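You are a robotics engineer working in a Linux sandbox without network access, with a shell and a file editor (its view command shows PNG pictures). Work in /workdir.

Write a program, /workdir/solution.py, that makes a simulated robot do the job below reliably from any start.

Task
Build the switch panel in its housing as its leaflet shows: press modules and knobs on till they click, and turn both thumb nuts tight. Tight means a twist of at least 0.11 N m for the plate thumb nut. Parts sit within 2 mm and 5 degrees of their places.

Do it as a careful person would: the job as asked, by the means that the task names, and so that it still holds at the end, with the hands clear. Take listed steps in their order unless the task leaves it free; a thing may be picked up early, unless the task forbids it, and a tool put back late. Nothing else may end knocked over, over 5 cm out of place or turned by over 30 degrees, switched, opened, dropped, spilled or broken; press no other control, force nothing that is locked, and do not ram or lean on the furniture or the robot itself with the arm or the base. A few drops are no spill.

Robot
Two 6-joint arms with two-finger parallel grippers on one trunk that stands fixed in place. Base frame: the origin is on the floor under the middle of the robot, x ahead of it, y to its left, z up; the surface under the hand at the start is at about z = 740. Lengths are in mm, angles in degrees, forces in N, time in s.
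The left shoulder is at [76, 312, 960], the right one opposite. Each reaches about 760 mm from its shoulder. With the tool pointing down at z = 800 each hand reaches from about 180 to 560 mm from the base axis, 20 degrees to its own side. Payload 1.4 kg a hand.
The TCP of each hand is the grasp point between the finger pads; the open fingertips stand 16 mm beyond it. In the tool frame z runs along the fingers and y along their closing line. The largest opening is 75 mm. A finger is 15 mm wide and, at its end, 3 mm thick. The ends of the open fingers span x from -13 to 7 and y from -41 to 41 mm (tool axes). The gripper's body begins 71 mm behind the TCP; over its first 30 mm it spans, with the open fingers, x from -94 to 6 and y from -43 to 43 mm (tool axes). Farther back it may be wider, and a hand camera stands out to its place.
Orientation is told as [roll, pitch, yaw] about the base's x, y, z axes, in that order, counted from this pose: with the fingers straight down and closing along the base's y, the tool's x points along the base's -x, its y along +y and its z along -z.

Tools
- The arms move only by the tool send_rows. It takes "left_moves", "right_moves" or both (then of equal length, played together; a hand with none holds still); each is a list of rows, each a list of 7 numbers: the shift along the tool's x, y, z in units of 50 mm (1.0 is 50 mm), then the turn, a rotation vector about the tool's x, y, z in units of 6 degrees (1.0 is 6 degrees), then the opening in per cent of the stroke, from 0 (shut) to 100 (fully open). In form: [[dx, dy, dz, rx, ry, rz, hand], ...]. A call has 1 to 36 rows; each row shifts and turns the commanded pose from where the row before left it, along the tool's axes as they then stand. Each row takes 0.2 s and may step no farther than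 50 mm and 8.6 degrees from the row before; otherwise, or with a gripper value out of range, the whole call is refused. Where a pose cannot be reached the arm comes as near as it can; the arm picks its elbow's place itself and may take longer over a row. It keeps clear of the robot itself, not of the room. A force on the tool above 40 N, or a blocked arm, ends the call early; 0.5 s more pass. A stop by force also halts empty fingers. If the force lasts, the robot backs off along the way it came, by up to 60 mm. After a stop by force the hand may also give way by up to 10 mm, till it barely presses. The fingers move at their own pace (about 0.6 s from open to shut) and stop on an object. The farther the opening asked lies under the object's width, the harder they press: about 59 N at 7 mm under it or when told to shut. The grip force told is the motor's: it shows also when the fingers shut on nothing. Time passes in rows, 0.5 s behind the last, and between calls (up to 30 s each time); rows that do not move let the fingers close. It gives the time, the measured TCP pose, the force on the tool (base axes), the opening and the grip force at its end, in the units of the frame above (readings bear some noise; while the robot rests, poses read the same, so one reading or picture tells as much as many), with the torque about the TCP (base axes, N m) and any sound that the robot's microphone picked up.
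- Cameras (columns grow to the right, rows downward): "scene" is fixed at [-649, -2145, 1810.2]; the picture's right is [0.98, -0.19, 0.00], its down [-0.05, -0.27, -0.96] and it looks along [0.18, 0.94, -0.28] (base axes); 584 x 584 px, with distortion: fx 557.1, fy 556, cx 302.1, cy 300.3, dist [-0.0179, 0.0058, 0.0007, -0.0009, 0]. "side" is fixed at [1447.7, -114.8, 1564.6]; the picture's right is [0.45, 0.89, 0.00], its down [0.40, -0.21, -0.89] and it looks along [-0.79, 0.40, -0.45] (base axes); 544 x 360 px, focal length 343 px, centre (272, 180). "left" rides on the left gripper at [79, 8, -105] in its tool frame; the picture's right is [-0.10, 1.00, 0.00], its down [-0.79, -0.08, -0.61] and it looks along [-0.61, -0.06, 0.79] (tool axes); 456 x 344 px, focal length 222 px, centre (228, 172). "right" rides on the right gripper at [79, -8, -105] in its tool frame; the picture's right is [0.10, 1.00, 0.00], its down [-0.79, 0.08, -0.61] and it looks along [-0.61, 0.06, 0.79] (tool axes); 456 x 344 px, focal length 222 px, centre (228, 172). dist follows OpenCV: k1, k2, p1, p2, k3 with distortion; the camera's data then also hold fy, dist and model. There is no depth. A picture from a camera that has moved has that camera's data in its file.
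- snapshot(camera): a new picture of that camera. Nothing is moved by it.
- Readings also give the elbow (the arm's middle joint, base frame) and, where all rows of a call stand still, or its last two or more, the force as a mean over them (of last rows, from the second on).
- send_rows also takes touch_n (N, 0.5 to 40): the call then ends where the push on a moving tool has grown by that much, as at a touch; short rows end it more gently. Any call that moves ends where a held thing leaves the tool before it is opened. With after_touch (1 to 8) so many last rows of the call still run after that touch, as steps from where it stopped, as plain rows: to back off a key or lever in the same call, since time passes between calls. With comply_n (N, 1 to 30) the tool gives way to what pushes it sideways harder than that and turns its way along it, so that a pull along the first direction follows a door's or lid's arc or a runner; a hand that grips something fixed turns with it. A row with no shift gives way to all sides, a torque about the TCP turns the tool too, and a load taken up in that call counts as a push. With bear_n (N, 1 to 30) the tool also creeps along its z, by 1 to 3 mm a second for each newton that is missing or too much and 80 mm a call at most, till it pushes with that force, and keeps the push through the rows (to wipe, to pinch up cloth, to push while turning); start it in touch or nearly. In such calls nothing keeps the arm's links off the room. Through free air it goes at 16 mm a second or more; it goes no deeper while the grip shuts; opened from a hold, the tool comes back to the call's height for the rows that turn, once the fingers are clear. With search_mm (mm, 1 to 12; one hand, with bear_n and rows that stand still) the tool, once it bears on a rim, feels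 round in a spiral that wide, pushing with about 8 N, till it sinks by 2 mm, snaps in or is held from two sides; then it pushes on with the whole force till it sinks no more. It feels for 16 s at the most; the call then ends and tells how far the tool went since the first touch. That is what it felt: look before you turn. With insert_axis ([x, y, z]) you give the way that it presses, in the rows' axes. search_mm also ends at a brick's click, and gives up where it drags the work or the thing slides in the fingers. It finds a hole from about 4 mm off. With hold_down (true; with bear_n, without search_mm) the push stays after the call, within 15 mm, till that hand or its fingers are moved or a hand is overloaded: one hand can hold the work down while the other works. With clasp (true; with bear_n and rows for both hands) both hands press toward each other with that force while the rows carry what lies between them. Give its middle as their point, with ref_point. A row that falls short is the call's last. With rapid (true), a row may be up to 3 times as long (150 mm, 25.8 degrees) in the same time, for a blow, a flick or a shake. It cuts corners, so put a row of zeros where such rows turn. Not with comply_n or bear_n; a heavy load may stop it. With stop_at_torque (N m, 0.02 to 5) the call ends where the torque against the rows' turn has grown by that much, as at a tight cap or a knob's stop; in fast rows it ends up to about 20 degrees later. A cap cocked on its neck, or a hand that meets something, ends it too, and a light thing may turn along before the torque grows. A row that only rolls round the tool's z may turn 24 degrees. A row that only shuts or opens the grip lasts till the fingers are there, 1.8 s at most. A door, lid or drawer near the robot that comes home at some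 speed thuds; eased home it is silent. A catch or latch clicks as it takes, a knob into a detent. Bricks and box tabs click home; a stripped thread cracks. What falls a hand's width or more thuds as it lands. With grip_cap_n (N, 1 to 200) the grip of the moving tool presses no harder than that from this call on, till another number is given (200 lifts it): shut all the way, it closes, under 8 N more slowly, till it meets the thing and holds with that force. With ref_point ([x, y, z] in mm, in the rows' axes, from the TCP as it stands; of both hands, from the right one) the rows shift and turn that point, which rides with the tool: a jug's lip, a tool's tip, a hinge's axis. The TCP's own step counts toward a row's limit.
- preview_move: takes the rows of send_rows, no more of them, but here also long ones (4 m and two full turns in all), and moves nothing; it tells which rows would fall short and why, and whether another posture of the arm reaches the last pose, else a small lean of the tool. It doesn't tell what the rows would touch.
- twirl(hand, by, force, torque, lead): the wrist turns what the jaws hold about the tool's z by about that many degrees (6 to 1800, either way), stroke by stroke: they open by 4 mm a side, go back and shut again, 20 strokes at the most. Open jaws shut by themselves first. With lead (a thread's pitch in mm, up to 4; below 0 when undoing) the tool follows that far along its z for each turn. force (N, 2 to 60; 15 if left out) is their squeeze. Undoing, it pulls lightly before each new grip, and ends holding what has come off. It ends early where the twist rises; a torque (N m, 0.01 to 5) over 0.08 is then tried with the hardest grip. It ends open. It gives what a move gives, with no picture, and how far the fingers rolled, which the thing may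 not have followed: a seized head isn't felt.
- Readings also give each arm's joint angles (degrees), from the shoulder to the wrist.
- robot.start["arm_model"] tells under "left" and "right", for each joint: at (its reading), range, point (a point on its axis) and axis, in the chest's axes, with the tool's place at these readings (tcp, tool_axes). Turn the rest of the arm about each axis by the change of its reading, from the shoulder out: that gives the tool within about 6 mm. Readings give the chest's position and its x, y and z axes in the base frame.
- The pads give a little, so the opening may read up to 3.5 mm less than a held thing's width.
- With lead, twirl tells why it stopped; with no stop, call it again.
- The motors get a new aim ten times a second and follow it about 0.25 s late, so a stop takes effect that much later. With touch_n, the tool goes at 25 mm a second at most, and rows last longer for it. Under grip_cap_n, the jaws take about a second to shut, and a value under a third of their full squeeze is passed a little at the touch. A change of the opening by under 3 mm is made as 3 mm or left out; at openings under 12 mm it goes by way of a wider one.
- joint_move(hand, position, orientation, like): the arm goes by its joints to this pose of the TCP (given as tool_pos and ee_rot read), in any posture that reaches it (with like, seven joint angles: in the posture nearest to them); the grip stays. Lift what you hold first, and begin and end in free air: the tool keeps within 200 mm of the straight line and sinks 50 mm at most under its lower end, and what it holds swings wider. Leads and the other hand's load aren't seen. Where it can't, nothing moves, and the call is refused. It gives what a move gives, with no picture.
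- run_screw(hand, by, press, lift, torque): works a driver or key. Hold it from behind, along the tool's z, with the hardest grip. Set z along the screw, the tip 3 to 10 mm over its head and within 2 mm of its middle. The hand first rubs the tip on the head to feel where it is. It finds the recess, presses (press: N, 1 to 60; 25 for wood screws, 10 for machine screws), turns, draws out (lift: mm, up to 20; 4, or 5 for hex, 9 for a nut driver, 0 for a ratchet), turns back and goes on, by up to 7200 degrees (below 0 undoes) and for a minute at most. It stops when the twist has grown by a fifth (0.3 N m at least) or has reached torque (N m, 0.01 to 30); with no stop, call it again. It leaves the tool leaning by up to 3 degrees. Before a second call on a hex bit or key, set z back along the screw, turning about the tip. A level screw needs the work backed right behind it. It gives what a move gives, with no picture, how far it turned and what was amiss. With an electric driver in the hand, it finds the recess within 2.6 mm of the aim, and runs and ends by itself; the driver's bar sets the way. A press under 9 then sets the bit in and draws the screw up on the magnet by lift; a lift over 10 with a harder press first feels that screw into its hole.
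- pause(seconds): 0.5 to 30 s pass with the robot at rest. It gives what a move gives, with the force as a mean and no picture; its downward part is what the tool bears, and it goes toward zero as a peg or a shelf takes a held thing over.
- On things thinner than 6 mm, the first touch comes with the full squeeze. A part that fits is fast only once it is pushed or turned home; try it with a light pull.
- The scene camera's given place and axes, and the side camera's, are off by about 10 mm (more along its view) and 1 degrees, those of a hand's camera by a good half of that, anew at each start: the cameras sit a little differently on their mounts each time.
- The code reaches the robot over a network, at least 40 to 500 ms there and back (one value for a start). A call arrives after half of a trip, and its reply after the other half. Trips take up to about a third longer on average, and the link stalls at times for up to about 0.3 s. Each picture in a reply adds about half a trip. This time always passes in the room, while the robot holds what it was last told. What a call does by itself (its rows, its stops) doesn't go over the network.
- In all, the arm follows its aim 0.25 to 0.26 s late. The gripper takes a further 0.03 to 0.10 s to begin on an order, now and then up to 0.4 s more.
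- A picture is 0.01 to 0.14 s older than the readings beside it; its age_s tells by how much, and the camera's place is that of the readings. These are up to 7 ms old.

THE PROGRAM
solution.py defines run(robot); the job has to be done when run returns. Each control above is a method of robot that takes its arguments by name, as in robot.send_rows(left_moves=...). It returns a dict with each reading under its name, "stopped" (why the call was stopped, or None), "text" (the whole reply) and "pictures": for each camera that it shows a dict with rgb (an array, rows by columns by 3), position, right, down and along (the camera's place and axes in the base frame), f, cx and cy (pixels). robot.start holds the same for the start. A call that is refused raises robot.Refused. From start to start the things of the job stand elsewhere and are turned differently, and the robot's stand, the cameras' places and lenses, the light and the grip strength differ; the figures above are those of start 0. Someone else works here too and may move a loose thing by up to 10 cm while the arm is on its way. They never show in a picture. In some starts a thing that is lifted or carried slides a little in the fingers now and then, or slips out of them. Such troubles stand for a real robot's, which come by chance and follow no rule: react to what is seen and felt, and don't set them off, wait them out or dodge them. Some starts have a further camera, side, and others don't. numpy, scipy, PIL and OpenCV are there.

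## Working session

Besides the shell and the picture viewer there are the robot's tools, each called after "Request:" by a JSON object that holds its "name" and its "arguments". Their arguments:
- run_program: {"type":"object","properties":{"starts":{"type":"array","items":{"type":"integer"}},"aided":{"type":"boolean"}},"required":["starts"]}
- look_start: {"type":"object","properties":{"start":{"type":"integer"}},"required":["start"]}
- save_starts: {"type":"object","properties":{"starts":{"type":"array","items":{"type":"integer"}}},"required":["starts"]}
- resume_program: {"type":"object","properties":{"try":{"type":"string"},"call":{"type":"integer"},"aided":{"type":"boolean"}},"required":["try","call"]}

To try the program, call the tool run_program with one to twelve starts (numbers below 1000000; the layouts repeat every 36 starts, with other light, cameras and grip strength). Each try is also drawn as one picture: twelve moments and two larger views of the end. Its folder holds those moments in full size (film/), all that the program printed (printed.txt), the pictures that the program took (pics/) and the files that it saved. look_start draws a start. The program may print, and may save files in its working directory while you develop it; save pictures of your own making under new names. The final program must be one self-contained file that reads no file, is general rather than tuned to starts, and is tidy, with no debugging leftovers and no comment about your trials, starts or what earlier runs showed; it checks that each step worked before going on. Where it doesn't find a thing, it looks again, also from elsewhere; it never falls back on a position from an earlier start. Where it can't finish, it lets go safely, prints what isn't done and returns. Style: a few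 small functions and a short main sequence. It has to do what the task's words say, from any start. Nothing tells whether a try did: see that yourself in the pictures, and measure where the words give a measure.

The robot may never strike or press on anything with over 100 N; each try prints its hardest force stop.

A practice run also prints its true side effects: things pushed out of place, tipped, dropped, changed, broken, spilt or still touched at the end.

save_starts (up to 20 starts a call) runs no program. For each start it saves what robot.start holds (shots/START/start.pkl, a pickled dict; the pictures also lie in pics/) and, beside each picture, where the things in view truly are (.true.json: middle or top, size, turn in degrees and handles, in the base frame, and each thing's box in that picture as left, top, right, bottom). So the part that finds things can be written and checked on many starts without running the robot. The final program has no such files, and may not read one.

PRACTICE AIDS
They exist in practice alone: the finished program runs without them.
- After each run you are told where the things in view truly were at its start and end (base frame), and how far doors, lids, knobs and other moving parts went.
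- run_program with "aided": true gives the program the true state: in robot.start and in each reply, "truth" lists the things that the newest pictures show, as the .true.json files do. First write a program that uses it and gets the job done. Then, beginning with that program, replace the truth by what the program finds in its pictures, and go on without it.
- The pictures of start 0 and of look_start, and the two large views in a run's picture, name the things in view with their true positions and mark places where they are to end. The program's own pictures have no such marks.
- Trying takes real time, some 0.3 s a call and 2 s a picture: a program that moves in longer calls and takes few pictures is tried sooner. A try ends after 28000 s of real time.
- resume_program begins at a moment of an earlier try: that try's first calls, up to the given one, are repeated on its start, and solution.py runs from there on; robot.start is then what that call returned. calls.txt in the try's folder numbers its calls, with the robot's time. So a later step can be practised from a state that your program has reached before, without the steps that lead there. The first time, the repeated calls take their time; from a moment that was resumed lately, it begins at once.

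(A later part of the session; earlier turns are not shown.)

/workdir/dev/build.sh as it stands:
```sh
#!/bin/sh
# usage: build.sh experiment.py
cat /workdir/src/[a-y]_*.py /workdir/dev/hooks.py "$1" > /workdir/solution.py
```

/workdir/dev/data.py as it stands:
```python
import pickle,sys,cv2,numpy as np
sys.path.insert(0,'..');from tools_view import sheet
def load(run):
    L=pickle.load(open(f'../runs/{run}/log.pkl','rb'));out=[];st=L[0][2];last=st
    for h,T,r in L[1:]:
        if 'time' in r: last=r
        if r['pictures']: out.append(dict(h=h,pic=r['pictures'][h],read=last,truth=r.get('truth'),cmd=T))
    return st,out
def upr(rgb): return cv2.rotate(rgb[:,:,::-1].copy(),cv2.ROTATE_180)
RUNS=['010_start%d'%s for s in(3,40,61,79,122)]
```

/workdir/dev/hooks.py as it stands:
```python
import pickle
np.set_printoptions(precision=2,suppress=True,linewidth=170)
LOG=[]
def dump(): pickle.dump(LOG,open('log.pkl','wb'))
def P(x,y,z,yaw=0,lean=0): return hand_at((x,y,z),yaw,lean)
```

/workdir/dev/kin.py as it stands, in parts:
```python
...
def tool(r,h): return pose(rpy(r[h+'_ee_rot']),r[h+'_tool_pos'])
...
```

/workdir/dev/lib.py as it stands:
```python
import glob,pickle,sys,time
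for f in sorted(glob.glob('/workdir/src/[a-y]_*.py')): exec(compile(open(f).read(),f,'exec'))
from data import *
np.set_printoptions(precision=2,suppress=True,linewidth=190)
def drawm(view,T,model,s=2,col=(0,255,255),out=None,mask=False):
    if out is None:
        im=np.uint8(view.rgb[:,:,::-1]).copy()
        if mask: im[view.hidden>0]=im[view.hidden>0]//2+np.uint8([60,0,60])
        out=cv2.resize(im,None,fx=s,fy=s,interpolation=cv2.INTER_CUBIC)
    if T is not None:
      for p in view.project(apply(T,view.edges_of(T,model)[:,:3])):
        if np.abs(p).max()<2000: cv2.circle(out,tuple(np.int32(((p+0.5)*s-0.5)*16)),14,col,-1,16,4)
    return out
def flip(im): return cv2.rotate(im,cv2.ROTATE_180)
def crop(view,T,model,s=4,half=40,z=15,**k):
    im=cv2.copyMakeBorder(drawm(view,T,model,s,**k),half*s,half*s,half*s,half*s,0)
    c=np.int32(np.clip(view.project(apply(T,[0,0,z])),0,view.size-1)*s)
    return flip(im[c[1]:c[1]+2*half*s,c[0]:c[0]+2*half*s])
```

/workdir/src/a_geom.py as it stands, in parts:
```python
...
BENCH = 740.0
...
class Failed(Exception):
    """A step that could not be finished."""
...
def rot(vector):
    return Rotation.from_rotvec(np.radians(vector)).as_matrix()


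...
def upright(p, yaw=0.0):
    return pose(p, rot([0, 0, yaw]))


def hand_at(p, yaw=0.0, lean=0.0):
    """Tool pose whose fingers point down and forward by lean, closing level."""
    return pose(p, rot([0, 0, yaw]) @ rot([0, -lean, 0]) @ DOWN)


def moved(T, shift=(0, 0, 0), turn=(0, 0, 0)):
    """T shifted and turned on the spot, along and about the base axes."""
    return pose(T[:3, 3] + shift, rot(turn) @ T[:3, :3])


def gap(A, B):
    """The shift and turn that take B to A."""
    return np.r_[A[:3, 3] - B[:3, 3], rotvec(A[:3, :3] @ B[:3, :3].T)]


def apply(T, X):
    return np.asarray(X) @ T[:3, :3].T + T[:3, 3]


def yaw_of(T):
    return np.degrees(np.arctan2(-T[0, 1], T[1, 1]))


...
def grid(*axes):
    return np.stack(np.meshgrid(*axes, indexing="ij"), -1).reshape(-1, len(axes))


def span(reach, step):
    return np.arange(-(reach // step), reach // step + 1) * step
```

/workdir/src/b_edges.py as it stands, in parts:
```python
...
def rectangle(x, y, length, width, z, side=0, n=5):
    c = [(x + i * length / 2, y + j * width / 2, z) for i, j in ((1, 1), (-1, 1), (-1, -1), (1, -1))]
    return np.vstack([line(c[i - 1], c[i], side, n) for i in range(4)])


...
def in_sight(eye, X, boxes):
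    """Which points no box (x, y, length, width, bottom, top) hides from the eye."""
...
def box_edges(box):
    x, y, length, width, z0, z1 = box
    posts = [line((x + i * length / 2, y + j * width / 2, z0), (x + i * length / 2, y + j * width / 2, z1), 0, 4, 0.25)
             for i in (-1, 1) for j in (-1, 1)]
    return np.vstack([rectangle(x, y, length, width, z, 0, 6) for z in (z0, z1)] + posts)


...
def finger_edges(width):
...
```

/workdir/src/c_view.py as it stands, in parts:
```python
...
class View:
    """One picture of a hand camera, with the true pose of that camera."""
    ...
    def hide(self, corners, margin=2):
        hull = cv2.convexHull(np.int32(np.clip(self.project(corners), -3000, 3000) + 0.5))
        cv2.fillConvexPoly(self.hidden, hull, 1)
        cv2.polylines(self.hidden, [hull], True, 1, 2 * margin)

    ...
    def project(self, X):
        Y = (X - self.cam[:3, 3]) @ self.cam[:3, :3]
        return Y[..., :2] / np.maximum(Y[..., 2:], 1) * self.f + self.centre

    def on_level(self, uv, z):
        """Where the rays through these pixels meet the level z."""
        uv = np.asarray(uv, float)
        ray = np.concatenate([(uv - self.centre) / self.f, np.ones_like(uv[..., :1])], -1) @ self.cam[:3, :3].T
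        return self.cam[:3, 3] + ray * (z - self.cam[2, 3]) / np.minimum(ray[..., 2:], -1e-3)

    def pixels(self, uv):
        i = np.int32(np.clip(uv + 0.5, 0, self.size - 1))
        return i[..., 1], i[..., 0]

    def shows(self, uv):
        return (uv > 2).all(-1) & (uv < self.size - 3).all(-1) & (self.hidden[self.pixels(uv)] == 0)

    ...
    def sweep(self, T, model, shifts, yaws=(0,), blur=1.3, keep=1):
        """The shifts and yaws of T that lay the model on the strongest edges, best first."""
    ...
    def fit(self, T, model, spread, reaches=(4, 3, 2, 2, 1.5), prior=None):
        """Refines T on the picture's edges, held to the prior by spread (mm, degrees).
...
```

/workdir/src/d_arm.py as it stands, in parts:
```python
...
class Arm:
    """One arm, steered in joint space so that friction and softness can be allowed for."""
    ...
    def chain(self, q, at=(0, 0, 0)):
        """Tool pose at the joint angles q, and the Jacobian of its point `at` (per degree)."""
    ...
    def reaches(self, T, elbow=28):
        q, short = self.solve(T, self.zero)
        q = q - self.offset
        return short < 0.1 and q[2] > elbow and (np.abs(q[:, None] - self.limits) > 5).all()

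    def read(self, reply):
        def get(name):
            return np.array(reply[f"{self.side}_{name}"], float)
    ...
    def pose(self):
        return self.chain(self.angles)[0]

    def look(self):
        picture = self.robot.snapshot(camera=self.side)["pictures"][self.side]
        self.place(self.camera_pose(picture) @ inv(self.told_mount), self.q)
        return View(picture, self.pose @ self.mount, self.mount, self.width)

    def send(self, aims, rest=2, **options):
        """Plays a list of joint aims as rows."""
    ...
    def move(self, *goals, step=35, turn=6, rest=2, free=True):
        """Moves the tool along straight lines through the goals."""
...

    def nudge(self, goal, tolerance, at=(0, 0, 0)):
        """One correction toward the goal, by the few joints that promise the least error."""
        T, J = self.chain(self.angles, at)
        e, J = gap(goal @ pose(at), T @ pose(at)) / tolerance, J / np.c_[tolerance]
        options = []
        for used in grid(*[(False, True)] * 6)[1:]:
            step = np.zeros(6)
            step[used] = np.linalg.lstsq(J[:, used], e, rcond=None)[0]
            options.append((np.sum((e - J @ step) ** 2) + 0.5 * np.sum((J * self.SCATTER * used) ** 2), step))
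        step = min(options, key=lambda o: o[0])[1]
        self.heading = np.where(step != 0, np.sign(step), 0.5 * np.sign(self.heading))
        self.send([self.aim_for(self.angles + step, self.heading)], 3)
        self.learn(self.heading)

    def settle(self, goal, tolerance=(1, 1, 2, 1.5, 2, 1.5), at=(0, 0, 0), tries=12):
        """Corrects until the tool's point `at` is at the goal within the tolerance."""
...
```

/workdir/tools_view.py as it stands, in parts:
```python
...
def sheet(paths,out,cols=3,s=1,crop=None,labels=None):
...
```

Request:
{"name": "run_program", "arguments": {"starts": [0,40]}}

```text
start 0: the program ran to its end; ended at 320 s after 200 calls; force stops 0; side effects: none; picture: runs/011_start0/film.png
truly, at the start (base frame, mm): brass cover plate middle [590.0, -185.0, 760.0], turned -90.0 degrees; black dimmer module middle [630.0, 231.0, 764.0], turned -81.0 degrees; white switch module middle [404.0, 245.0, 760.0], turned -94.0 degrees; blue dimmer module middle [402.0, 132.0, 764.0], turned -121.0 degrees; red switch module middle [545.0, 242.0, 760.0], turned -122.0 degrees; yellow dimmer module middle [505.0, 175.0, 764.0], turned -99.0 degrees; green switch module middle [471.0, 237.0, 760.0], turned -83.0 degrees; plate thumb nut middle [415.0, -9.0, 755.0], turned -91.0 degrees; plate thumb nut middle [425.0, -58.0, 755.0], turned -94.0 degrees; black dimmer knob middle [425.0, -110.0, 756.0], turned -90.0 degrees; blue dimmer knob middle [425.0, -162.0, 756.0], turned -90.0 degrees; yellow dimmer knob middle [425.0, -214.0, 756.0], turned -90.0 degrees; water pipe leaflet middle [420.0, 696.0, 873.0], turned 180.0 degrees
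truly, at the end (base frame, mm): brass cover plate middle [590.0, -185.0, 760.0], turned -90.0 degrees; black dimmer module middle [630.0, 231.0, 764.0], turned -81.0 degrees; white switch module middle [404.0, 245.0, 760.0], turned -94.0 degrees; blue dimmer module middle [402.0, 132.0, 764.0], turned -121.0 degrees; red switch module middle [545.0, 242.0, 760.0], turned -122.0 degrees; yellow dimmer module middle [505.0, 175.0, 764.0], turned -99.0 degrees; green switch module middle [471.0, 237.0, 760.0], turned -83.0 degrees; plate thumb nut middle [415.0, -9.0, 755.0], turned -91.0 degrees; plate thumb nut middle [425.0, -58.0, 755.0], turned -94.0 degrees; black dimmer knob middle [425.0, -110.0, 756.0], turned -90.0 degrees; blue dimmer knob middle [425.0, -162.0, 756.0], turned -90.0 degrees; yellow dimmer knob middle [425.0, -214.0, 756.0], turned -90.0 degrees; switch panel leaflet middle [795.0, -42.0, 873.0], turned -88.0 degrees
[1, 5, 1, 1, 2, 2, 4, 99, 10, 99, 99, 99, 2, 9, 4, 3, 1, 1, 1, 5, 6, 6, 5, 99]
[[ 0.12  4.03 -2.71  0.4   0.3   0.09]
 [-0.29  0.84  0.35  0.06  0.03 -0.18]
 [ 1.32  4.84  8.75  0.1  -0.46  0.68]
 [ 2.22  3.37  7.13 -0.36 -0.31  0.44]
 [-2.58  0.85  0.07 -0.12 -0.07 -0.14]
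 [-2.67 -1.29  0.82  0.15  0.15 -0.05]]
[0.14 1.48 0.87 0.65 0.52 0.61] [ 0.08 -0.31 -0.27 -0.12  0.    0.04]
[0.14 0.09 0.2  0.02 0.04 0.02] [0.48 0.32 0.5  0.07 0.11 0.11]

start 40: the program ran to its end; ended at 236 s after 128 calls; force stops 0; side effects: none; picture: runs/011_start40/film.png
truly, at the start (base frame, mm): brass cover plate middle [590.0, -135.0, 760.0], turned -90.0 degrees; black dimmer module middle [642.0, 184.0, 764.0], turned -125.0 degrees; white switch module middle [449.0, 378.0, 760.0], turned -59.0 degrees; blue dimmer module middle [371.0, 105.0, 764.0], turned -100.0 degrees; red switch module middle [602.0, 324.0, 760.0], turned -122.0 degrees; yellow dimmer module middle [479.0, 193.0, 764.0], turned -66.0 degrees; green switch module middle [376.0, 254.0, 760.0], turned -67.0 degrees; plate thumb nut middle [425.0, 44.0, 755.0], turned -90.0 degrees; plate thumb nut middle [422.0, 9.0, 755.0], turned -93.0 degrees; black dimmer knob middle [429.0, -33.0, 756.0], turned -94.0 degrees; blue dimmer knob middle [428.0, -77.0, 756.0], turned -82.0 degrees; yellow dimmer knob middle [418.0, -129.0, 756.0], turned -88.0 degrees; water pipe leaflet middle [420.0, 746.0, 873.0], turned 180.0 degrees; copper lock lever middle [415.0, -480.0, 757.0], turned -90.0 degrees
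truly, at the end (base frame, mm): brass cover plate middle [590.0, -135.0, 760.0], turned -90.0 degrees; black dimmer module middle [642.0, 184.0, 764.0], turned -125.0 degrees; white switch module middle [449.0, 378.0, 760.0], turned -59.0 degrees; blue dimmer module middle [371.0, 105.0, 764.0], turned -100.0 degrees; red switch module middle [602.0, 324.0, 760.0], turned -122.0 degrees; yellow dimmer module middle [479.0, 193.0, 764.0], turned -66.0 degrees; green switch module middle [376.0, 254.0, 760.0], turned -67.0 degrees; plate thumb nut middle [425.0, 44.0, 755.0], turned -90.0 degrees; plate thumb nut middle [422.0, 9.0, 755.0], turned -93.0 degrees; black dimmer knob middle [429.0, -33.0, 756.0], turned -94.0 degrees; blue dimmer knob middle [428.0, -77.0, 756.0], turned -82.0 degrees; yellow dimmer knob middle [418.0, -129.0, 756.0], turned -88.0 degrees; switch panel leaflet middle [801.0, 80.0, 873.0], turned -84.0 degrees; copper lock lever middle [415.0, -480.0, 757.0], turned -90.0 degrees
[1, 2, 4, 8, 1, 5, 8, 99, 2, 7, 2, 2, 3, 2, 3, 2, 1, 2, 3, 2, 4, 1, 9, 3]
[[-3.57  3.12 -4.01  0.43  0.6   0.02]
 [-0.78 -2.06  0.25 -0.17 -0.05 -0.38]
 [ 4.01  4.4   9.05 -0.24 -0.74  0.25]
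 [ 1.52  1.57  1.33  0.02 -0.12  0.27]
 [-0.57 -0.53  0.27  0.04 -0.08 -0.32]
 [ 0.93 -1.18  4.12 -0.31 -0.76 -0.19]]
[0.12 1.34 0.98 0.9  0.57 0.66] [ 0.09 -0.18 -0.17 -0.09  0.03 -0.15]
[0.12 0.07 0.18 0.02 0.02 0.01] [0.32 0.21 0.5  0.08 0.09 0.11]
```

```bash
cd /workdir/src; python3 - <<'E'
s=open('d_arm.py').read()
s=s.replace("""            options.append((np.sum((e - J @ step) ** 2) + 0.5 * np.sum((J * self.SCATTER * used) ** 2), step))
""","""            left = e - J @ step
            cost = left @ left + 0.4 * np.sum((J * self.SCATTER * used) ** 2)
            options.append((cost + 100 * (np.abs(left).max() > 0.85), step))
""")
open('d_arm.py','w').write(s)
E
cat > e_parts.py <<'E'
# ---------------------------------------------------------------- the parts
# The housing's origin is the middle of its top face; each part's is the middle of its underside.

HOUSING_TOP = BENCH + 41
SEATS = {"blue": (34, -31), "white": (34, 0), "black": (34, 31),
         "green": (-34, -31), "yellow": (-34, 0), "red": (-34, 31)}
DIMMERS = ("yellow", "blue", "black")
STUDS = ((0, 60), (0, -60))
MODULE = [(0, 0, 41.8, 22.8, 0, 24.8), (0, 0, 48, 27, 24.8, 26.2), (0, 0, 31.5, 20.6, 26.2, 36.5)]


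def slots_model(colours=tuple(SEATS)):
    edges = np.vstack([rectangle(*SEATS[c], 42.6, 23.6, 0, 1) for c in colours])
    return lambda eye: edges


def module_model(colour):
    top = (0, 0, 9, 9, 36.5, 49) if colour in DIMMERS else (0, 0, 24, 14, 36.5, 41)

    def model(eye):
        edges = np.vstack([box_edges(b) for b in MODULE])
        return edges[in_sight(eye, edges[:, :3], MODULE + [top])]
    return model


def colour_mask(view, colour):
    """Pixels of that colour, judged against the bench so that light and colour cast drop out."""
    rgb = cv2.GaussianBlur(view.rgb, (0, 0), 0.7) + 4
    r, g, b = np.moveaxis(rgb, 2, 0)
    plain = (view.hidden == 0) & (g > r) & (g > 0.93 * b) & (g < 1.4 * r) & (g > 45)
    bench = np.median(rgb[plain], 0) if plain.sum() > 500 else np.array([100, 115, 105])
    r, g, b = np.moveaxis(rgb / bench * [0.88, 1, 0.91], 2, 0)
    top, low = np.maximum(np.maximum(r, g), b), np.minimum(np.minimum(r, g), b)
    mask = {"red": (r > 1.9 * g) & (r > 1.9 * b),
            "yellow": (g > 1.9 * b) & (r > g) & (r < 1.5 * g),
            "green": (g > 1.5 * r) & (g > 1.25 * b),
            "blue": (b > 1.6 * r) & (b > 1.3 * g),
            "white": (low > 1.05) & (top < 1.2 * low) & (r > 0.95 * g),
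            "black": (top < 0.45) & (top < 1.35 * low)}[colour]
    return mask & (view.hidden == 0)


def blobs(view, mask, z, smallest, largest):
    """Places on the level z of the patches of the mask whose size (mm2) is in the range."""
    mask = cv2.morphologyEx(np.uint8(mask), cv2.MORPH_OPEN, np.ones((3, 3)))
    _, _, stats, centres = cv2.connectedComponentsWithStats(mask)
    places = view.on_level(centres[1:], z)
    areas = stats[1:, 4] * ((places - view.cam[:3, 3]) @ view.cam[:3, 2] / view.f) ** 2
    return places[(areas > smallest) & (areas < largest) & (norm(places[:, :2], axis=1) < 950)]


def fill(view, mask, T, points):
    """Share of the shown points of a thing that lie in the mask."""
    uv = view.project(apply(T, points))
    shown = view.shows(uv)
    return mask[view.pixels(uv)][shown].mean() if shown.mean() > 0.3 else 0


def spot_module(view, colour, near=None):
    """The upright module of that colour on the bench, or None."""
    mask, model, best = colour_mask(view, colour), module_model(colour), (0, None)
    core = grid(span(18, 6), span(9, 6), np.arange(4, 25, 5))
    for p in blobs(view, mask, BENCH + 20, 250, 4500):
        if near is not None and norm(p[:2] - near[:2]) > 130:
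            continue
        guesses = view.sweep(pose([*p[:2], BENCH]), model, grid(span(20, 2), span(12, 2), [-3, 0, 3]), span(90, 10), keep=4)
        for guess in guesses:
            T, share, hits = view.fit(guess, model, (20, 20, 2, 0.5, 0.5, 15), (3, 2, 2, 1.5))
            score = share * fill(view, mask, T, core) * (hits > 25)
            best = max(best, (score, T), key=lambda b: b[0])
    return best


E
cd ../dev; cat > cal.py <<'E'
from an12 import *
class Fake: pass
def arms(run):
    st,D=load(run);OUT=pickle.load(open('cal.pkl','rb'));A={};r=Fake();r.start=st
    for h in('left','right'):
        a=Arm(r,h);K,M,obs,c=OUT[run,h];a.mount=M
        def res(x):
            return np.r_[np.concatenate([gap(a.chain(q+x[:6])[0]@M@T,upright([*(c[:2]+x[6:8]),781],x[8]))*[1,1,1,3,3,3] for q,T,u,_ in obs]),x/[.3,1,1,3,1,3,30,30,1]]
        x=least_squares(res,np.zeros(9),loss='soft_l1').x;a.offset=x[:6];a.H=upright([*(c[:2]+x[6:8]),781],x[8]);A[h]=a
    V=[]
    for d in D:
        a=A[d['h']];a.robot.snapshot=lambda camera:dict(pictures={camera:d['pic']});a.read(d['read']);v=a.look();v.d=d;V.append(v)
    return st,A,V
def truth(v,name): 
    t=[t for t in v.d['truth'] if t['name'].startswith(name)];return t
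E
cat > t.py <<'E'
from cal import *
ims=[]
for run in RUNS:
    st,A,V=arms(run);print(run,A['left'].offset,A['left'].H[:3,3])
    for i,v in enumerate(V):
        if v.d['h']!='left' or not(i<2 or v.d['cmd'][2,3]<835): continue
        for col in SEATS:
            t=[t for t in truth(v,col) if 'module' in t['name']]
            if i>=2 and (not t or norm(np.array(t[0]['centre'][:2])-v.d['cmd'][:2,3])>50): continue
            s,T=spot_module(v,col)
            e=gap(T,upright([*t[0]['centre'][:2],740],t[0]['yaw']+90)) if t and T is not None else None
            if e is not None: e=np.r_[e[:3],(e[5]+90)%180-90]
            if i>=2 or (t and (e is None or norm(e)>9)) or (not t and s>.3): print(' ',i,col,round(s,2),e,v.shows(v.project(np.array(t[0]['centre']))) if t else None)
            if i>=2 and T is not None: ims.append(crop(v,T,module_model(col),3,38,22))
sheet(ims,'../v/a.png',8)
E
time python3 t.py
```

```text
010_start3 [-0.01  0.09  0.55 -3.75 -0.37 -3.02] [624.83  28.98 781.  ]
  0 blue 0.89 [11.39 -1.31 -4.88  0.09] True
  0 white 0.16 [ 75.79 264.79   0.46 -37.27] False
  0 black 0.57 [ 9.15 -5.32 -3.7  -1.23] True
  0 green 0.86 [14.99 -0.87 -4.2  -0.8 ] True
  0 yellow 0.81 [12.96 -2.54 -4.62 -0.97] True
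  0 red 0.69 [13.73 -3.87 -3.75 -1.3 ] True
  1 blue 0.86 [16.63  0.52 -6.38  0.26] True
  1 white 0.79 [18.02  0.59 -5.13 -1.83] True
  1 black 0.67 [13.56  0.3  -3.5  -2.85] True
  1 green 0.17 [46.   -2.97 -0.39 -4.18] False
  1 yellow 0.78 [16.96  0.44 -5.03 -2.49] True
  1 red 0.82 [16.29  0.31 -4.1  -1.32] True
010_start40 [-0.01  0.1   0.21 -0.94  0.38 -0.02] [565.23  79.5  781.  ]
  0 red 0.41 [-0.62 -9.33 -3.09 51.67] False
  1 blue 0 None False
  1 white 0.22 [ 376.76 -168.82   -1.99   61.77] False
  1 green 0 None False
  1 red 0.86 [ 9.2   2.24 -5.24  1.25] True
010_start61 [-0.    0.24  0.19  0.26  0.41  1.01] [610.5   79.57 781.  ]
  0 blue 0.47 [-11.55  11.39   0.36 -34.21] False
  0 white 0.12 [109.22 289.55  -3.62  24.69] False
  0 red 0 None False
010_start79 [-0.    0.5  -0.22 -0.69  1.03 -1.57] [566.3  31.8 781. ]
  1 blue 0 None False
  1 white 0.22 [228.22 384.53   0.03 -79.09] False
  1 green 0.84 [ 9.28  3.97 -3.92 -0.71] True
  1 yellow 0.75 [ 7.42  5.48 -1.39  0.95] True
  1 red 0.77 [ 8.17  5.12 -1.87  0.77] True
010_start122 [-0.04  0.45  0.33  1.73 -0.08 -3.42] [553.68  30.34 781.  ]
  0 blue 0.68 [-7.82  2.45 -3.17  2.24] True
  0 white 0.82 [-7.75  2.92 -3.47 -0.71] True
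  0 black 0.6 [-11.71   1.68  -1.92  -1.18] True
  0 green 0.68 [-9.84  3.56 -0.77 -4.34] True
  0 yellow 0.7 [-14.2    4.16   1.45   0.62] True
  0 red 0.27 [-15.54  -6.19  -3.52  38.95] True
  1 black 0.36 [11.35 -1.56 -3.68 49.86] True
  1 green 0 None True
  1 yellow 0.68 [-8.54  4.75  2.55 -0.11] True
  1 red 0.4 [ -5.94   2.04  -2.08 -33.04] TrueTraceback (most recent call last):
  File "/workdir/dev/t.py", line 15, in <module>
    sheet(ims,'../v/a.png',8)
    ~~~~~^^^^^^^^^^^^^^^^^^^^
  File "/workdir/dev/../tools_view.py", line 14, in sheet
    h=max(i.shape[0] for i in ims);w=max(i.shape[1] for i in ims)
ValueError: max() iterable argument is empty

real	0m38.541s
user	0m37.529s
sys	0m0.655s
```

View /workdir/v/a.png

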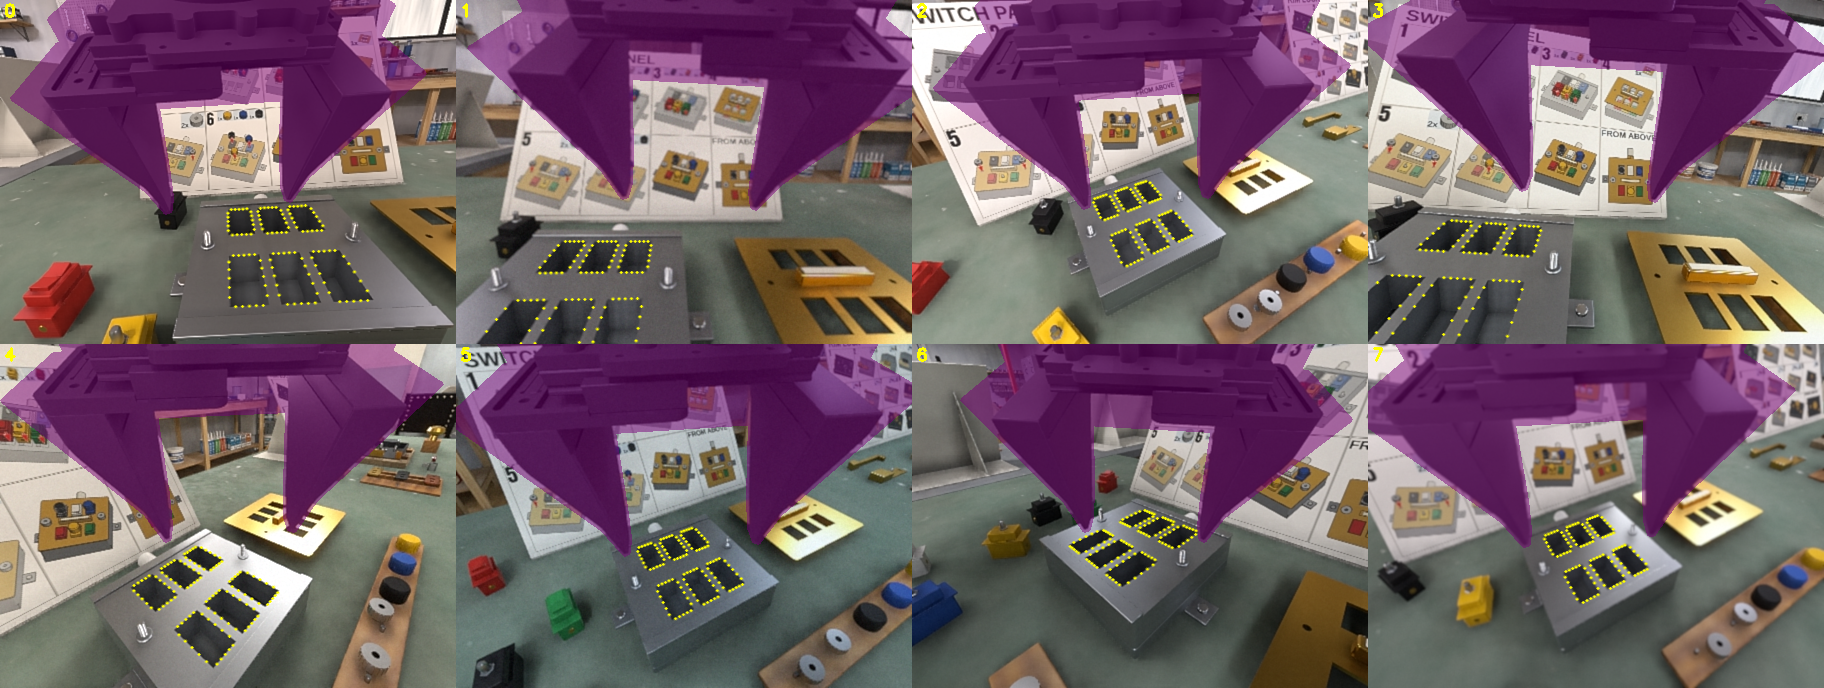

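```bash
cd /workdir/dev; cat > t.py <<'E'
from cal import *
ims=[];IT=[]
for run in RUNS:
    st,A,V=arms(run)
    for i,v in enumerate(V):
        if v.d['h']!='left' or i<2 or abs(v.d['cmd'][2,3]-838.9)>.5: continue
        for col in SEATS:
            t=[t for t in truth(v,col) if 'module' in t['name']]
            if (not t or norm(np.array(t[0]['centre'][:2])-v.d['cmd'][:2,3])>30): continue
            s,T=spot_module(v,col)
            e=gap(T,upright([*t[0]['centre'][:2],740],t[0]['yaw']+90)) if t and T is not None else None
            if e is not None: e=np.r_[e[:3],(e[5]+90)%180-90]
            print(run[9:],i,col,round(s,2),e)
            if T is not None: ims.append(crop(v,T,module_model(col),3,38,22));IT.append((v,T,col))
sheet(ims,'../v/a.png',8);pickle.dump(IT,open('/tmp/mods.pkl','wb'))
E
python3 -c "
from data import *
st,D=load(RUNS[1]);print([round(d['cmd'][2,3],1) for d in D])"; sed -i 's/abs(v.d\[.cmd.\]\[2,3\]-838.9)>.5/abs(v.d["cmd"][2,3]%10)<.01/' t.py; sed -i 's/^for f in sorted(glob.glob(\(.*\))): exec(\(.*\))$/for f in sorted(glob.glob(\1)): exec(\2)/' lib.py; python3 t.py
```

```text
[np.float64(960.0), np.float64(960.0), np.float64(930.0), np.float64(900.0), np.float64(870.0), np.float64(860.0), np.float64(850.0), np.float64(850.0), np.float64(840.0), np.float64(850.0), np.float64(880.0), np.float64(840.0), np.float64(900.0), np.float64(900.0), np.float64(850.0), np.float64(838.9), np.float64(838.9), np.float64(838.9), np.float64(838.9), np.float64(838.9), np.float64(838.9), np.float64(930.0), np.float64(880.0), np.float64(870.0), np.float64(860.0), np.float64(850.0), np.float64(840.0), np.float64(880.0), np.float64(840.0), np.float64(870.0), np.float64(830.0), np.float64(830.0), np.float64(830.0)]
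3 13 white 0.53 [20.98  3.64 -3.3  -1.02]
3 14 blue 0.77 [16.71  0.66 -2.84 -0.31]
3 15 red 0.84 [16.58 -3.22 -4.84 -0.22]
3 16 yellow 0.75 [16.34  1.84 -4.34  0.38]
3 17 green 0.79 [18.5   0.16 -3.02  0.25]
40 15 black 0.77 [ 6.09 -4.37 -3.22 -0.34]
40 16 white 0.7 [ 5.78  4.07 -1.09 -0.1 ]
40 18 red 0.82 [ 7.18 -1.33 -3.37 -0.79]
40 19 yellow 0.8 [ 7.35  1.21 -2.29 -0.27]
40 20 green 0.76 [ 8.86  2.94 -3.58  0.57]
61 14 black 0.75 [ 2.87 -2.21 -3.93  0.07]
61 15 white 0.81 [ 0.48  1.16 -2.49  0.63]
61 17 red 0.78 [ 2.32  2.2  -4.44  0.3 ]
61 18 yellow 0.81 [-1.31  0.11 -1.84 -0.63]
61 19 green 0.76 [ 2.65  2.63 -5.45 -0.17]
79 15 black 0.8 [ 9.34  3.73 -2.47  0.51]
79 16 white 0.87 [8.83 2.36 0.59 0.32]
79 17 blue 0.74 [ 8.5   2.09 -1.65  0.39]
79 18 red 0.77 [ 6.16  6.01 -2.23 -0.29]
79 19 yellow 0.79 [ 7.28  2.13 -0.94  0.36]
79 20 green 0.72 [ 8.53  3.75 -2.46  0.16]
122 15 black 0.56 [-2.39  2.35 -3.18 -0.5 ]
122 16 white 0.59 [-6.48  3.6   1.05 -0.44]
122 17 blue 0.65 [-2.73 -1.82 -0.27 -0.07]
122 18 red 0.69 [-4.54  3.82 -3.17 -0.17]
122 19 yellow 0.73 [-7.14  4.74 -0.45  0.39]
122 20 green 0.66 [-1.83  2.12 -2.5   1.  ]
```

View /workdir/v/a.png

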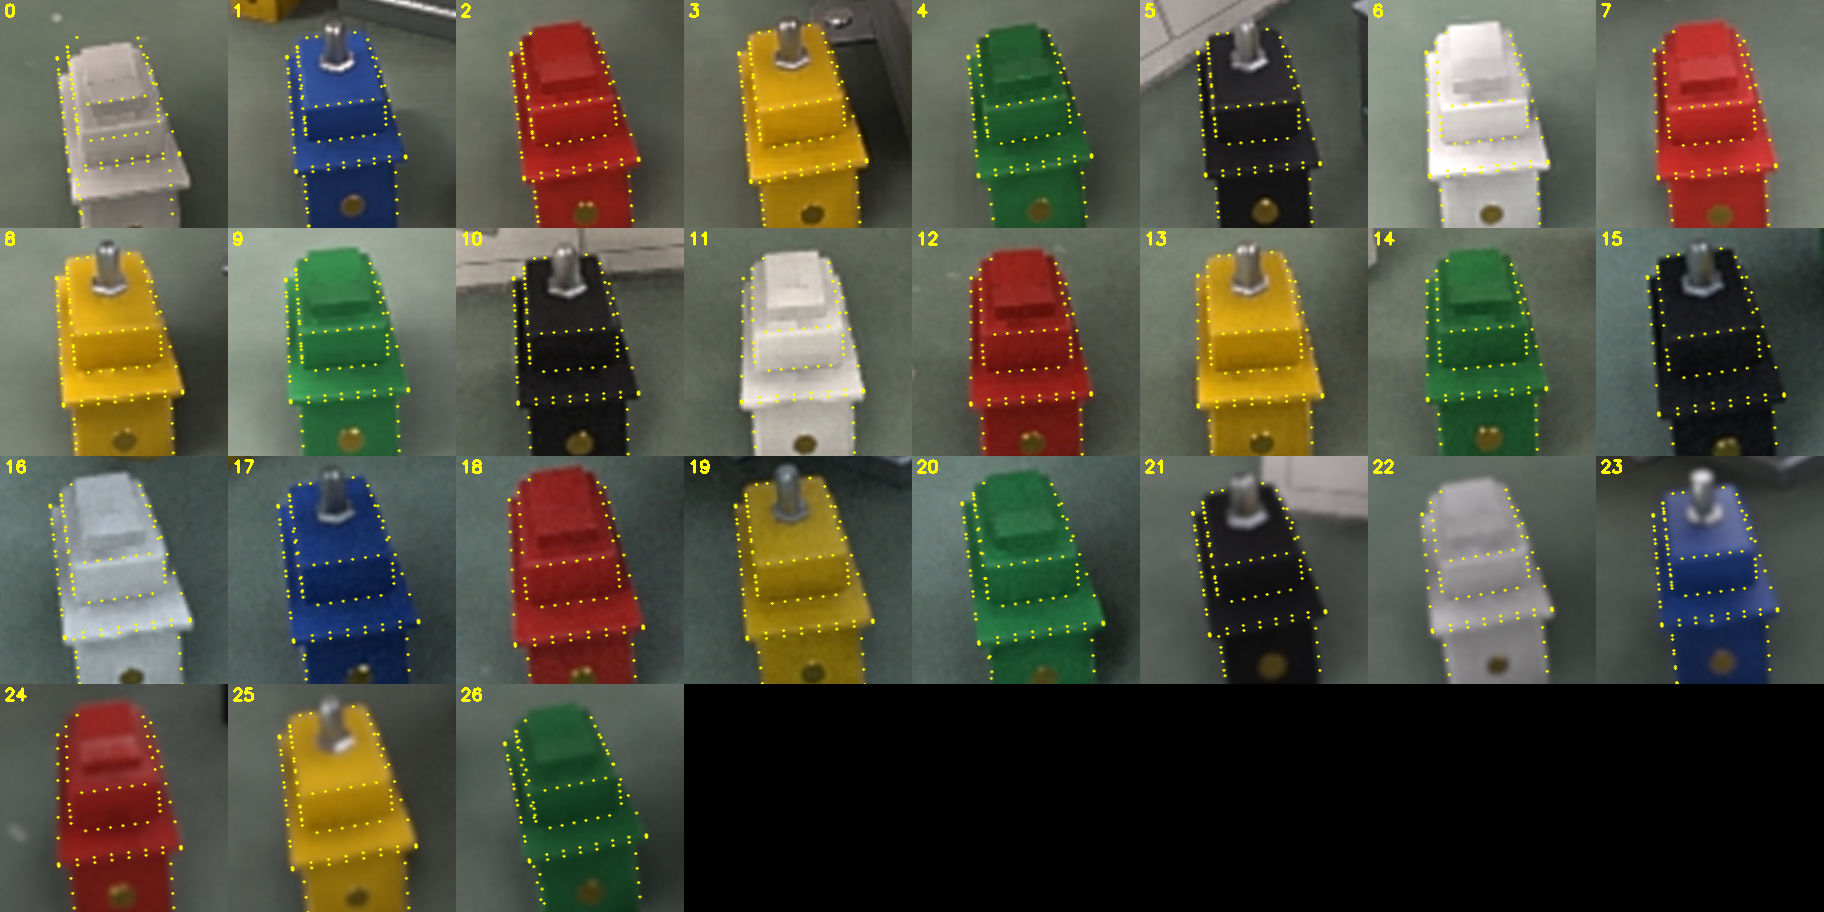

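```bash
cd /workdir/src; python3 - <<'E'
s=open('e_parts.py').read()
i=s.index("def spot_module")
s=s[:i]+'''def pin_down(view, guess, model, reach, yaws, spread, judge=lambda T: 1):
    """Searches round the guess, coarse then fine. Returns the best pose and its score (0 to 1)."""
    pixel = norm(guess[:3, 3] - view.cam[:3, 3]) / view.f
    step, best = max(2 * pixel, 1.5), (0, guess)
    shifts = grid(*[span(r, step) for r in reach])
    for T in view.sweep(guess, model, shifts, yaws, 1.6, 4):
        T = view.sweep(T, model, grid(*[span(min(r, 1.5 * step), step / 2) for r in reach]), blur=1)[0]
        T, share, hits = view.fit(T, model, spread, (3, 2, 2, 1.5), pose(guess[:3, 3], T[:3, :3]))
        best = max(best, (share * judge(T) * (hits > 20), T), key=lambda b: b[0])
    return best


def spot_module(view, colour, near=None):
    """Score and pose of the upright module of that colour on the bench."""
    mask, best = colour_mask(view, colour), (0, None)
    core = grid(span(18, 6), span(9, 6), np.arange(4, 25, 5))
    for p in blobs(view, mask, BENCH + 20, 250, 4500):
        if near is None or norm(p[:2] - near[:2]) < 130:
            found = pin_down(view, pose([*p[:2], BENCH]), module_model(colour), (22, 14, 5), span(90, 10),
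                             (30, 30, 3, 0.5, 0.5, 15), lambda T: fill(view, mask, T, core))
            best = max(best, found, key=lambda b: b[0])
    return best


'''
open('e_parts.py','w').write(s)
s=open('d_arm.py').read()
s=s.replace('''    def nudge(self''','''    def jaws(self, width, **options):
        """Sets the opening (mm) and waits for the fingers."""
        self.grip = float(np.clip(width / 0.75, 0, 100))
        self.send([], 5, **options)

    def nudge(self''')
open('d_arm.py','w').write(s)
E
cat > f_setup.py <<'E'
# ---------------------------------------------------------------- calibration

def find_mount(arm):
    """Where the camera really sits, from the open fingers in its picture."""
    view = View(arm.robot.snapshot(camera=arm.side)["pictures"][arm.side], np.eye(4))

    def model(eye):
        return finger_edges(arm.width)
    told = inv(arm.told_mount)
    T = view.sweep(told, model, grid(span(16, 1), span(16, 1), span(24, 1.5)), blur=2)[0]
    T, share, _ = view.fit(T, model, (10, 10, 10, 0.4, 0.4, 0.4), (3, 2, 2, 1.5), told)
    arm.mount = inv(T)
    return share > 0.7


def fit_offsets(arm, sightings, housing):
    """Joint offsets, and the housing's pose, that agree with all sightings of the housing."""
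    def errors(x):
        H = upright([x[6], x[7], HOUSING_TOP], x[8])
        gaps = [gap(arm.chain(q + x[:6])[0] @ seen, H) * [1, 1, 1, 3, 3, 3] for q, seen in sightings]
        return np.r_[np.concatenate(gaps), x[:6] / [0.3, 1, 1, 3, 1, 3]]
    x = least_squares(errors, np.r_[arm.offset, housing[:2, 3], yaw_of(housing)], loss="soft_l1").x
    arm.offset = x[:6]
    return upright([x[6], x[7], HOUSING_TOP], x[8])


def calibrate(arm):
    """Finds the housing and, from several sides of it, how far the readings are off."""
    s, sightings, housing = (1 if arm.side == "left" else -1), [], None

    def sight(guess, reach, yaws):
        view = arm.look()
        score, T = pin_down(view, guess, slots_model(), reach, yaws, (60, 60, 30, 6, 6, 6))
        print('sight', score, gap(T, guess))
        if score > 0.8:
            sightings.append((arm.link.copy(), inv(arm.pose) @ T))
            return fit_offsets(arm, sightings, T)
        return housing

    for x, y, yaw in ((440, 110, -25), (400, 20, -10), (470, 200, -20), (460, 0, -40)):
        if housing is None:
            arm.move(hand_at((x, s * y, 920), s * yaw, 18), rest=4)
            housing = sight(pose(arm.pose[:3, 3] * [1, 1, 0] + [*rot([0, 0, s * yaw])[:2, 0] * 150, HOUSING_TOP]),
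                            (110, 110, 15), span(8, 4))
    if housing is None:
        raise Failed("the housing was not found")
    for x, y, z, yaw, lean in ((-70, 50, 100, -55, 25), (-70, 10, 90, -15, 28), (-60, 40, 80, 5, 38), (-30, 20, 70, -20, 42)):
        goal = hand_at(apply(housing, (x, s * y, z)), s * yaw, lean)
        while not arm.reaches(goal):
            goal = moved(goal, (-10, s * 5, 0))
        arm.move(goal, rest=4)
        housing = sight(housing, (10, 10, 6), (0,))
    arm.housing = housing


E
cd ../dev; cat >> hooks.py <<'E'
_look=Arm.look
def look(self,tag=''):
    v=_look(self);LOG.append(dict(tag=tag,side=self.side,rgb=np.uint8(v.rgb),cam=v.cam,mount=self.mount,width=self.width,link=self.link.copy(),offset=self.offset.copy(),housing=getattr(self,'housing',None),held=getattr(self,'held',None),time=self.reply['time']));return v
Arm.look=look
def truth(robot,name):
    T=robot.snapshot(camera='side' if 'side' in robot.start['pictures'] else 'scene').get('truth',[])
    return [(t['centre'],t['yaw'],t['tilt'],t['foot_top_z']) for t in T if t['name'].startswith(name)]
def sound(arm): return [l for l in arm.reply['text'].split('\n') if not l.startswith(('left_','right_','time','chest'))]
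E
cat > e9.py <<'E'
def grasp_pose(M,lean):
    tip=15.2*np.cos(np.radians(lean))+5.4*np.sin(np.radians(lean))
    return M@hand_at((-6,0,27.4+tip),0,lean)
def run(robot):
    L=Arm(robot,'left');R=Arm(robot,'right')
    try:
        R.move(P(300,-330,950))
        print(find_mount(L));calibrate(L);H=L.housing;print(L.offset,H[:3,3],yaw_of(H))
        col='blue';lean=40
        L.move(P(380,200,930,0,5),rest=4);s,M=spot_module(L.look(),col);print(s,M[:3,3],yaw_of(M))
        for k in range(2):
            M=upright(M[:3,3],(yaw_of(M)+90)%180-90)
            L.move(moved(grasp_pose(M,lean),M[:3,0]*-30+[0,0,55]),rest=4);s,M=spot_module(L.look(),col,M[:3,3]);print(s,M[:3,3],yaw_of(M))
        M=upright(M[:3,3],(yaw_of(M)+90)%180-90);G=grasp_pose(M,lean)
        L.grip=60;L.move(moved(G,(0,0,25)),moved(G,(0,0,6)),step=10);print(L.settle(G))
        v=L.look('pre');s,M2=pin_down(v,M,module_model(col),(5,5,4),(0,),(10,10,3,.5,.5,5));print(s,gap(M2,M))
        G=grasp_pose(upright(M2[:3,3],yaw_of(M2)),lean);print(L.settle(G,(1,.7,1,1.5,2,1)))
        L.held=inv(L.pose)@M2
        L.jaws(0);print(L.width,L.reply['left_finger_force'],sound(L))
        def inhand(tag):
            v=L.look(tag);s,T=pin_down(v,L.pose@L.held,module_model(col),(3,3,3),(0,),(5,5,5,3,3,3))
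            print(tag,s,gap(T,L.pose@L.held));L.held=inv(L.pose)@T;return v
        inhand('shut')
        L.move(moved(L.pose,(0,0,90)));inhand('lifted')
        S=H@pose((*SEATS[col],0))
        L.move(moved(S,(0,0,50))@inv(L.held),moved(S,(0,0,14))@inv(L.held),step=20)
        for z in (8,4):
            print(L.settle(moved(S,(0,0,z))@inv(L.held),(.7,.7,1.5,1,1.5,1),L.held[:3,3]))
            v=inhand('hover');v.hide(apply(L.pose@L.held,grid([-24,24],[-13.5,13.5],[0,40])))
            H2,sh,n=v.fit(H,slots_model(),(3,3,3,.5,.5,.5));print('H',sh,n,gap(H2,H));H=H2;S=H@pose((*SEATS[col],0))
        for z in (3,1.5,0,-1.5,-3,-5,-7,-10):
            n=L.settle(moved(S,(0,0,z))@inv(L.held),(.5,.5,1,1,1.5,1),L.held[:3,3],5)
            print(z,n,gap(L.pose@L.held,S),L.force,L.aim-L.q,sound(L))
        inhand('in')
    finally: dump()
E
./build.sh e9.py
```

```text
(no output)
```

Request:
{"name": "run_program", "arguments": {"starts": [0]}}

```text
start 0: the program ran to its end; ended at 117 s after 77 calls; force stops 0; side effects: gs blue is still touched; picture: runs/012_start0/film.png
truly, at the start (base frame, mm): brass cover plate middle [590.0, -185.0, 760.0], turned -90.0 degrees; black dimmer module middle [630.0, 231.0, 764.0], turned -81.0 degrees; white switch module middle [404.0, 245.0, 760.0], turned -94.0 degrees; blue dimmer module middle [402.0, 132.0, 764.0], turned -121.0 degrees; red switch module middle [545.0, 242.0, 760.0], turned -122.0 degrees; yellow dimmer module middle [505.0, 175.0, 764.0], turned -99.0 degrees; green switch module middle [471.0, 237.0, 760.0], turned -83.0 degrees; plate thumb nut middle [415.0, -9.0, 755.0], turned -91.0 degrees; plate thumb nut middle [425.0, -58.0, 755.0], turned -94.0 degrees; black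 dimmer knob middle [425.0, -110.0, 756.0], turned -90.0 degrees; blue dimmer knob middle [425.0, -162.0, 756.0], turned -90.0 degrees; yellow dimmer knob middle [425.0, -214.0, 756.0], turned -90.0 degrees; water pipe leaflet middle [420.0, 696.0, 873.0], turned 180.0 degrees
truly, at the end (base frame, mm): brass cover plate middle [590.0, -185.0, 760.0], turned -90.0 degrees; black dimmer module middle [630.0, 231.0, 764.0], turned -81.0 degrees; white switch module middle [404.0, 245.0, 760.0], turned -94.0 degrees; blue dimmer module middle [595.0, 0.0, 799.0], turned -90.0 degrees; red switch module middle [545.0, 242.0, 760.0], turned -122.0 degrees; yellow dimmer module middle [505.0, 175.0, 764.0], turned -99.0 degrees; green switch module middle [471.0, 237.0, 760.0], turned -83.0 degrees; plate thumb nut middle [415.0, -9.0, 755.0], turned -91.0 degrees; plate thumb nut middle [425.0, -58.0, 755.0], turned -94.0 degrees; black dimmer knob middle [425.0, -110.0, 756.0], turned -90.0 degrees; blue dimmer knob middle [425.0, -162.0, 756.0], turned -90.0 degrees; yellow dimmer knob middle [425.0, -214.0, 756.0], turned -90.0 degrees; switch panel leaflet middle [795.0, -42.0, 873.0], turned -88.0 degrees; copper lock lever middle [415.0, -530.0, 757.0], turned -90.0 degrees; black lock lever middle [470.0, -530.0, 757.0], turned -90.0 degrees; brass lock lever middle [525.0, -530.0, 757.0], turned -90.0 degrees
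True
sight 1.0 [-10.45 -23.32   4.73   0.34  -1.25  -1.52]
sight 1.0 [ 0.26 -1.7   0.41 -0.06 -0.02 -0.1 ]
sight 1.0 [-0.2   0.5   0.86 -0.08 -0.08  0.09]
sight 1.0 [-0.2   0.97  2.61 -0.11 -0.07  0.11]
sight 1.0 [ 0.71  0.67  0.9   0.06 -0.13  0.11]
[ 0.    0.57 -0.23  0.75 -0.52  1.11] [558.51  24.42 781.  ] -0.5852314853895288
0.7813852813852814 [400.96 127.9  737.46] -31.408157115685835
0.8236298292902067 [403.5  125.41 738.61] -30.808796795074667
0.7681042228212039 [403.11 125.76 738.89] -31.12464972066369
2
0.8105263157894737 [-1.    0.44  0.84 -0.16 -0.18  0.33]
1
20.1 59.7 ["left joints allow a turn about the tool's z of: [110.0, -120.0]"]
shut 0.8333333333333334 [ 0.33  0.56  0.13 -0.34 -0.45  0.13]
lifted 0.8125 [-0.85  0.53  0.34 -0.67  0.38  0.42]
5
hover 0.8591549295774648 [ 1.69  0.29 -0.59  1.63  0.18 -0.46]
H 1.0 69 [-0.25  1.19  1.83 -0.2  -0.01  0.15]
8
hover 0.7647058823529411 [-0.89  1.17  1.95  2.67 -2.87 -0.31]
H 0.9864864864864865 73 [ 0.42 -0.08  0.28  0.02 -0.08  0.09]
3 99 [ 0.57 -0.76  4.11 -0.16 -0.07 -0.55] [-11.9   7.   -0.7] [ 0.08  0.98 -0.53  0.11 -0.39 -0.6 ] ["left joints allow a turn about the tool's z of: [140.0, -90.0]"]
1.5 99 [ 0.24  0.69  2.23 -0.25  0.01  0.78] [-6.9  6.  -1. ] [ 0.05  0.37 -0.61  0.16  0.67  0.56] ["left joints allow a turn about the tool's z of: [150.0, -90.0]"]
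0 99 [-1.22  0.68 -2.38  0.12  0.52 -0.08] [-12.3   8.2   0.5] [ 0.01  1.11 -0.6   0.37  0.85  0.65] ["left joints allow a turn about the tool's z of: [150.0, -90.0]"]
-1.5 3 [-0.07  0.18 -1.68 -0.11  0.12  0.02] [ 9.6 -6.8 -2.9] [ 0.03 -2.02 -0.88  0.35  0.4   0.22] ["left joints allow a turn about the tool's z of: [150.0, -90.0]"]
-3 99 [ 0.95  0.33 -4.16 -0.63 -0.67 -0.85] [13.7 -9.5 -1.7] [ 0.14 -1.5  -1.44  1.45 -0.57 -0.4 ] ["left joints allow a turn about the tool's z of: [140.0, -90.0]"]
-5 4 [ 0.5   0.4  -5.36 -0.21 -1.07 -0.2 ] [ 2.8 -2.6 -1.3] [ 0.39 -1.   -0.49  0.64 -0.74 -0.4 ] ["left joints allow a turn about the tool's z of: [150.0, -90.0]"]
-7 1 [-0.25  0.47 -7.57 -0.09 -0.59  0.08] [-13.9   9.2  -0.3] [ 0.29  0.61  0.56 -0.32 -0.43  0.89] ["left joints allow a turn about the tool's z of: [150.0, -90.0]"]
-10 99 [ 0.83  0.14 -7.69  0.01 -0.57  0.3 ] [ 1.5 -0.2  2.8] [ 0.33  1.29 -0.61 -0.67 -0.91  0.79] ["left joints allow a turn about the tool's z of: [150.0, -90.0]"]
in 0.7464788732394366 [-0.96 -0.77 -1.55 -1.87  3.64  0.61]
```

```bash
cd /workdir/dev; cat >> lib.py <<'E'
def logviews(run):
    out=[]
    for d in pickle.load(open(f'../runs/{run}/log.pkl','rb')):
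        if isinstance(d,dict) and 'rgb' in d:
            v=View(dict(rgb=d['rgb'],f=222.4,cx=228,cy=172),d['cam'],d['mount'],d['width']);v.d=d;v.tool=d['cam']@inv(d['mount']);out.append(v)
    return out
E
cat > t.py <<'E'
from lib import *
V=logviews('012_start0');ims=[]
for v in V[8:]:
    T=v.tool@v.d['held'] if v.d['held'] is not None else None
    im=drawm(v,T,module_model('blue'),2);im=drawm(v,v.d['housing'],slots_model(),2,(0,0,255),im);ims.append(flip(im)[200:,150:-150])
sheet(ims,'../v/a.png',3,labels=[v.d['tag'] for v in V[8:]])
E
python3 t.py; python3 -c "
import json;print(json.load(open('/workdir/runs/012_start0/pics/000_left.json')))"
```

```text
{'position': [178.8, 478.2, 1080.2], 'right': [0.0856, 0.9962, 0.0092], 'down': [0.7896, -0.0734, 0.6093], 'along': [0.6077, -0.0448, -0.7929], 'f': 222.4, 'cx': 228.0, 'cy': 172.0, 'age_s': 0.043}
```

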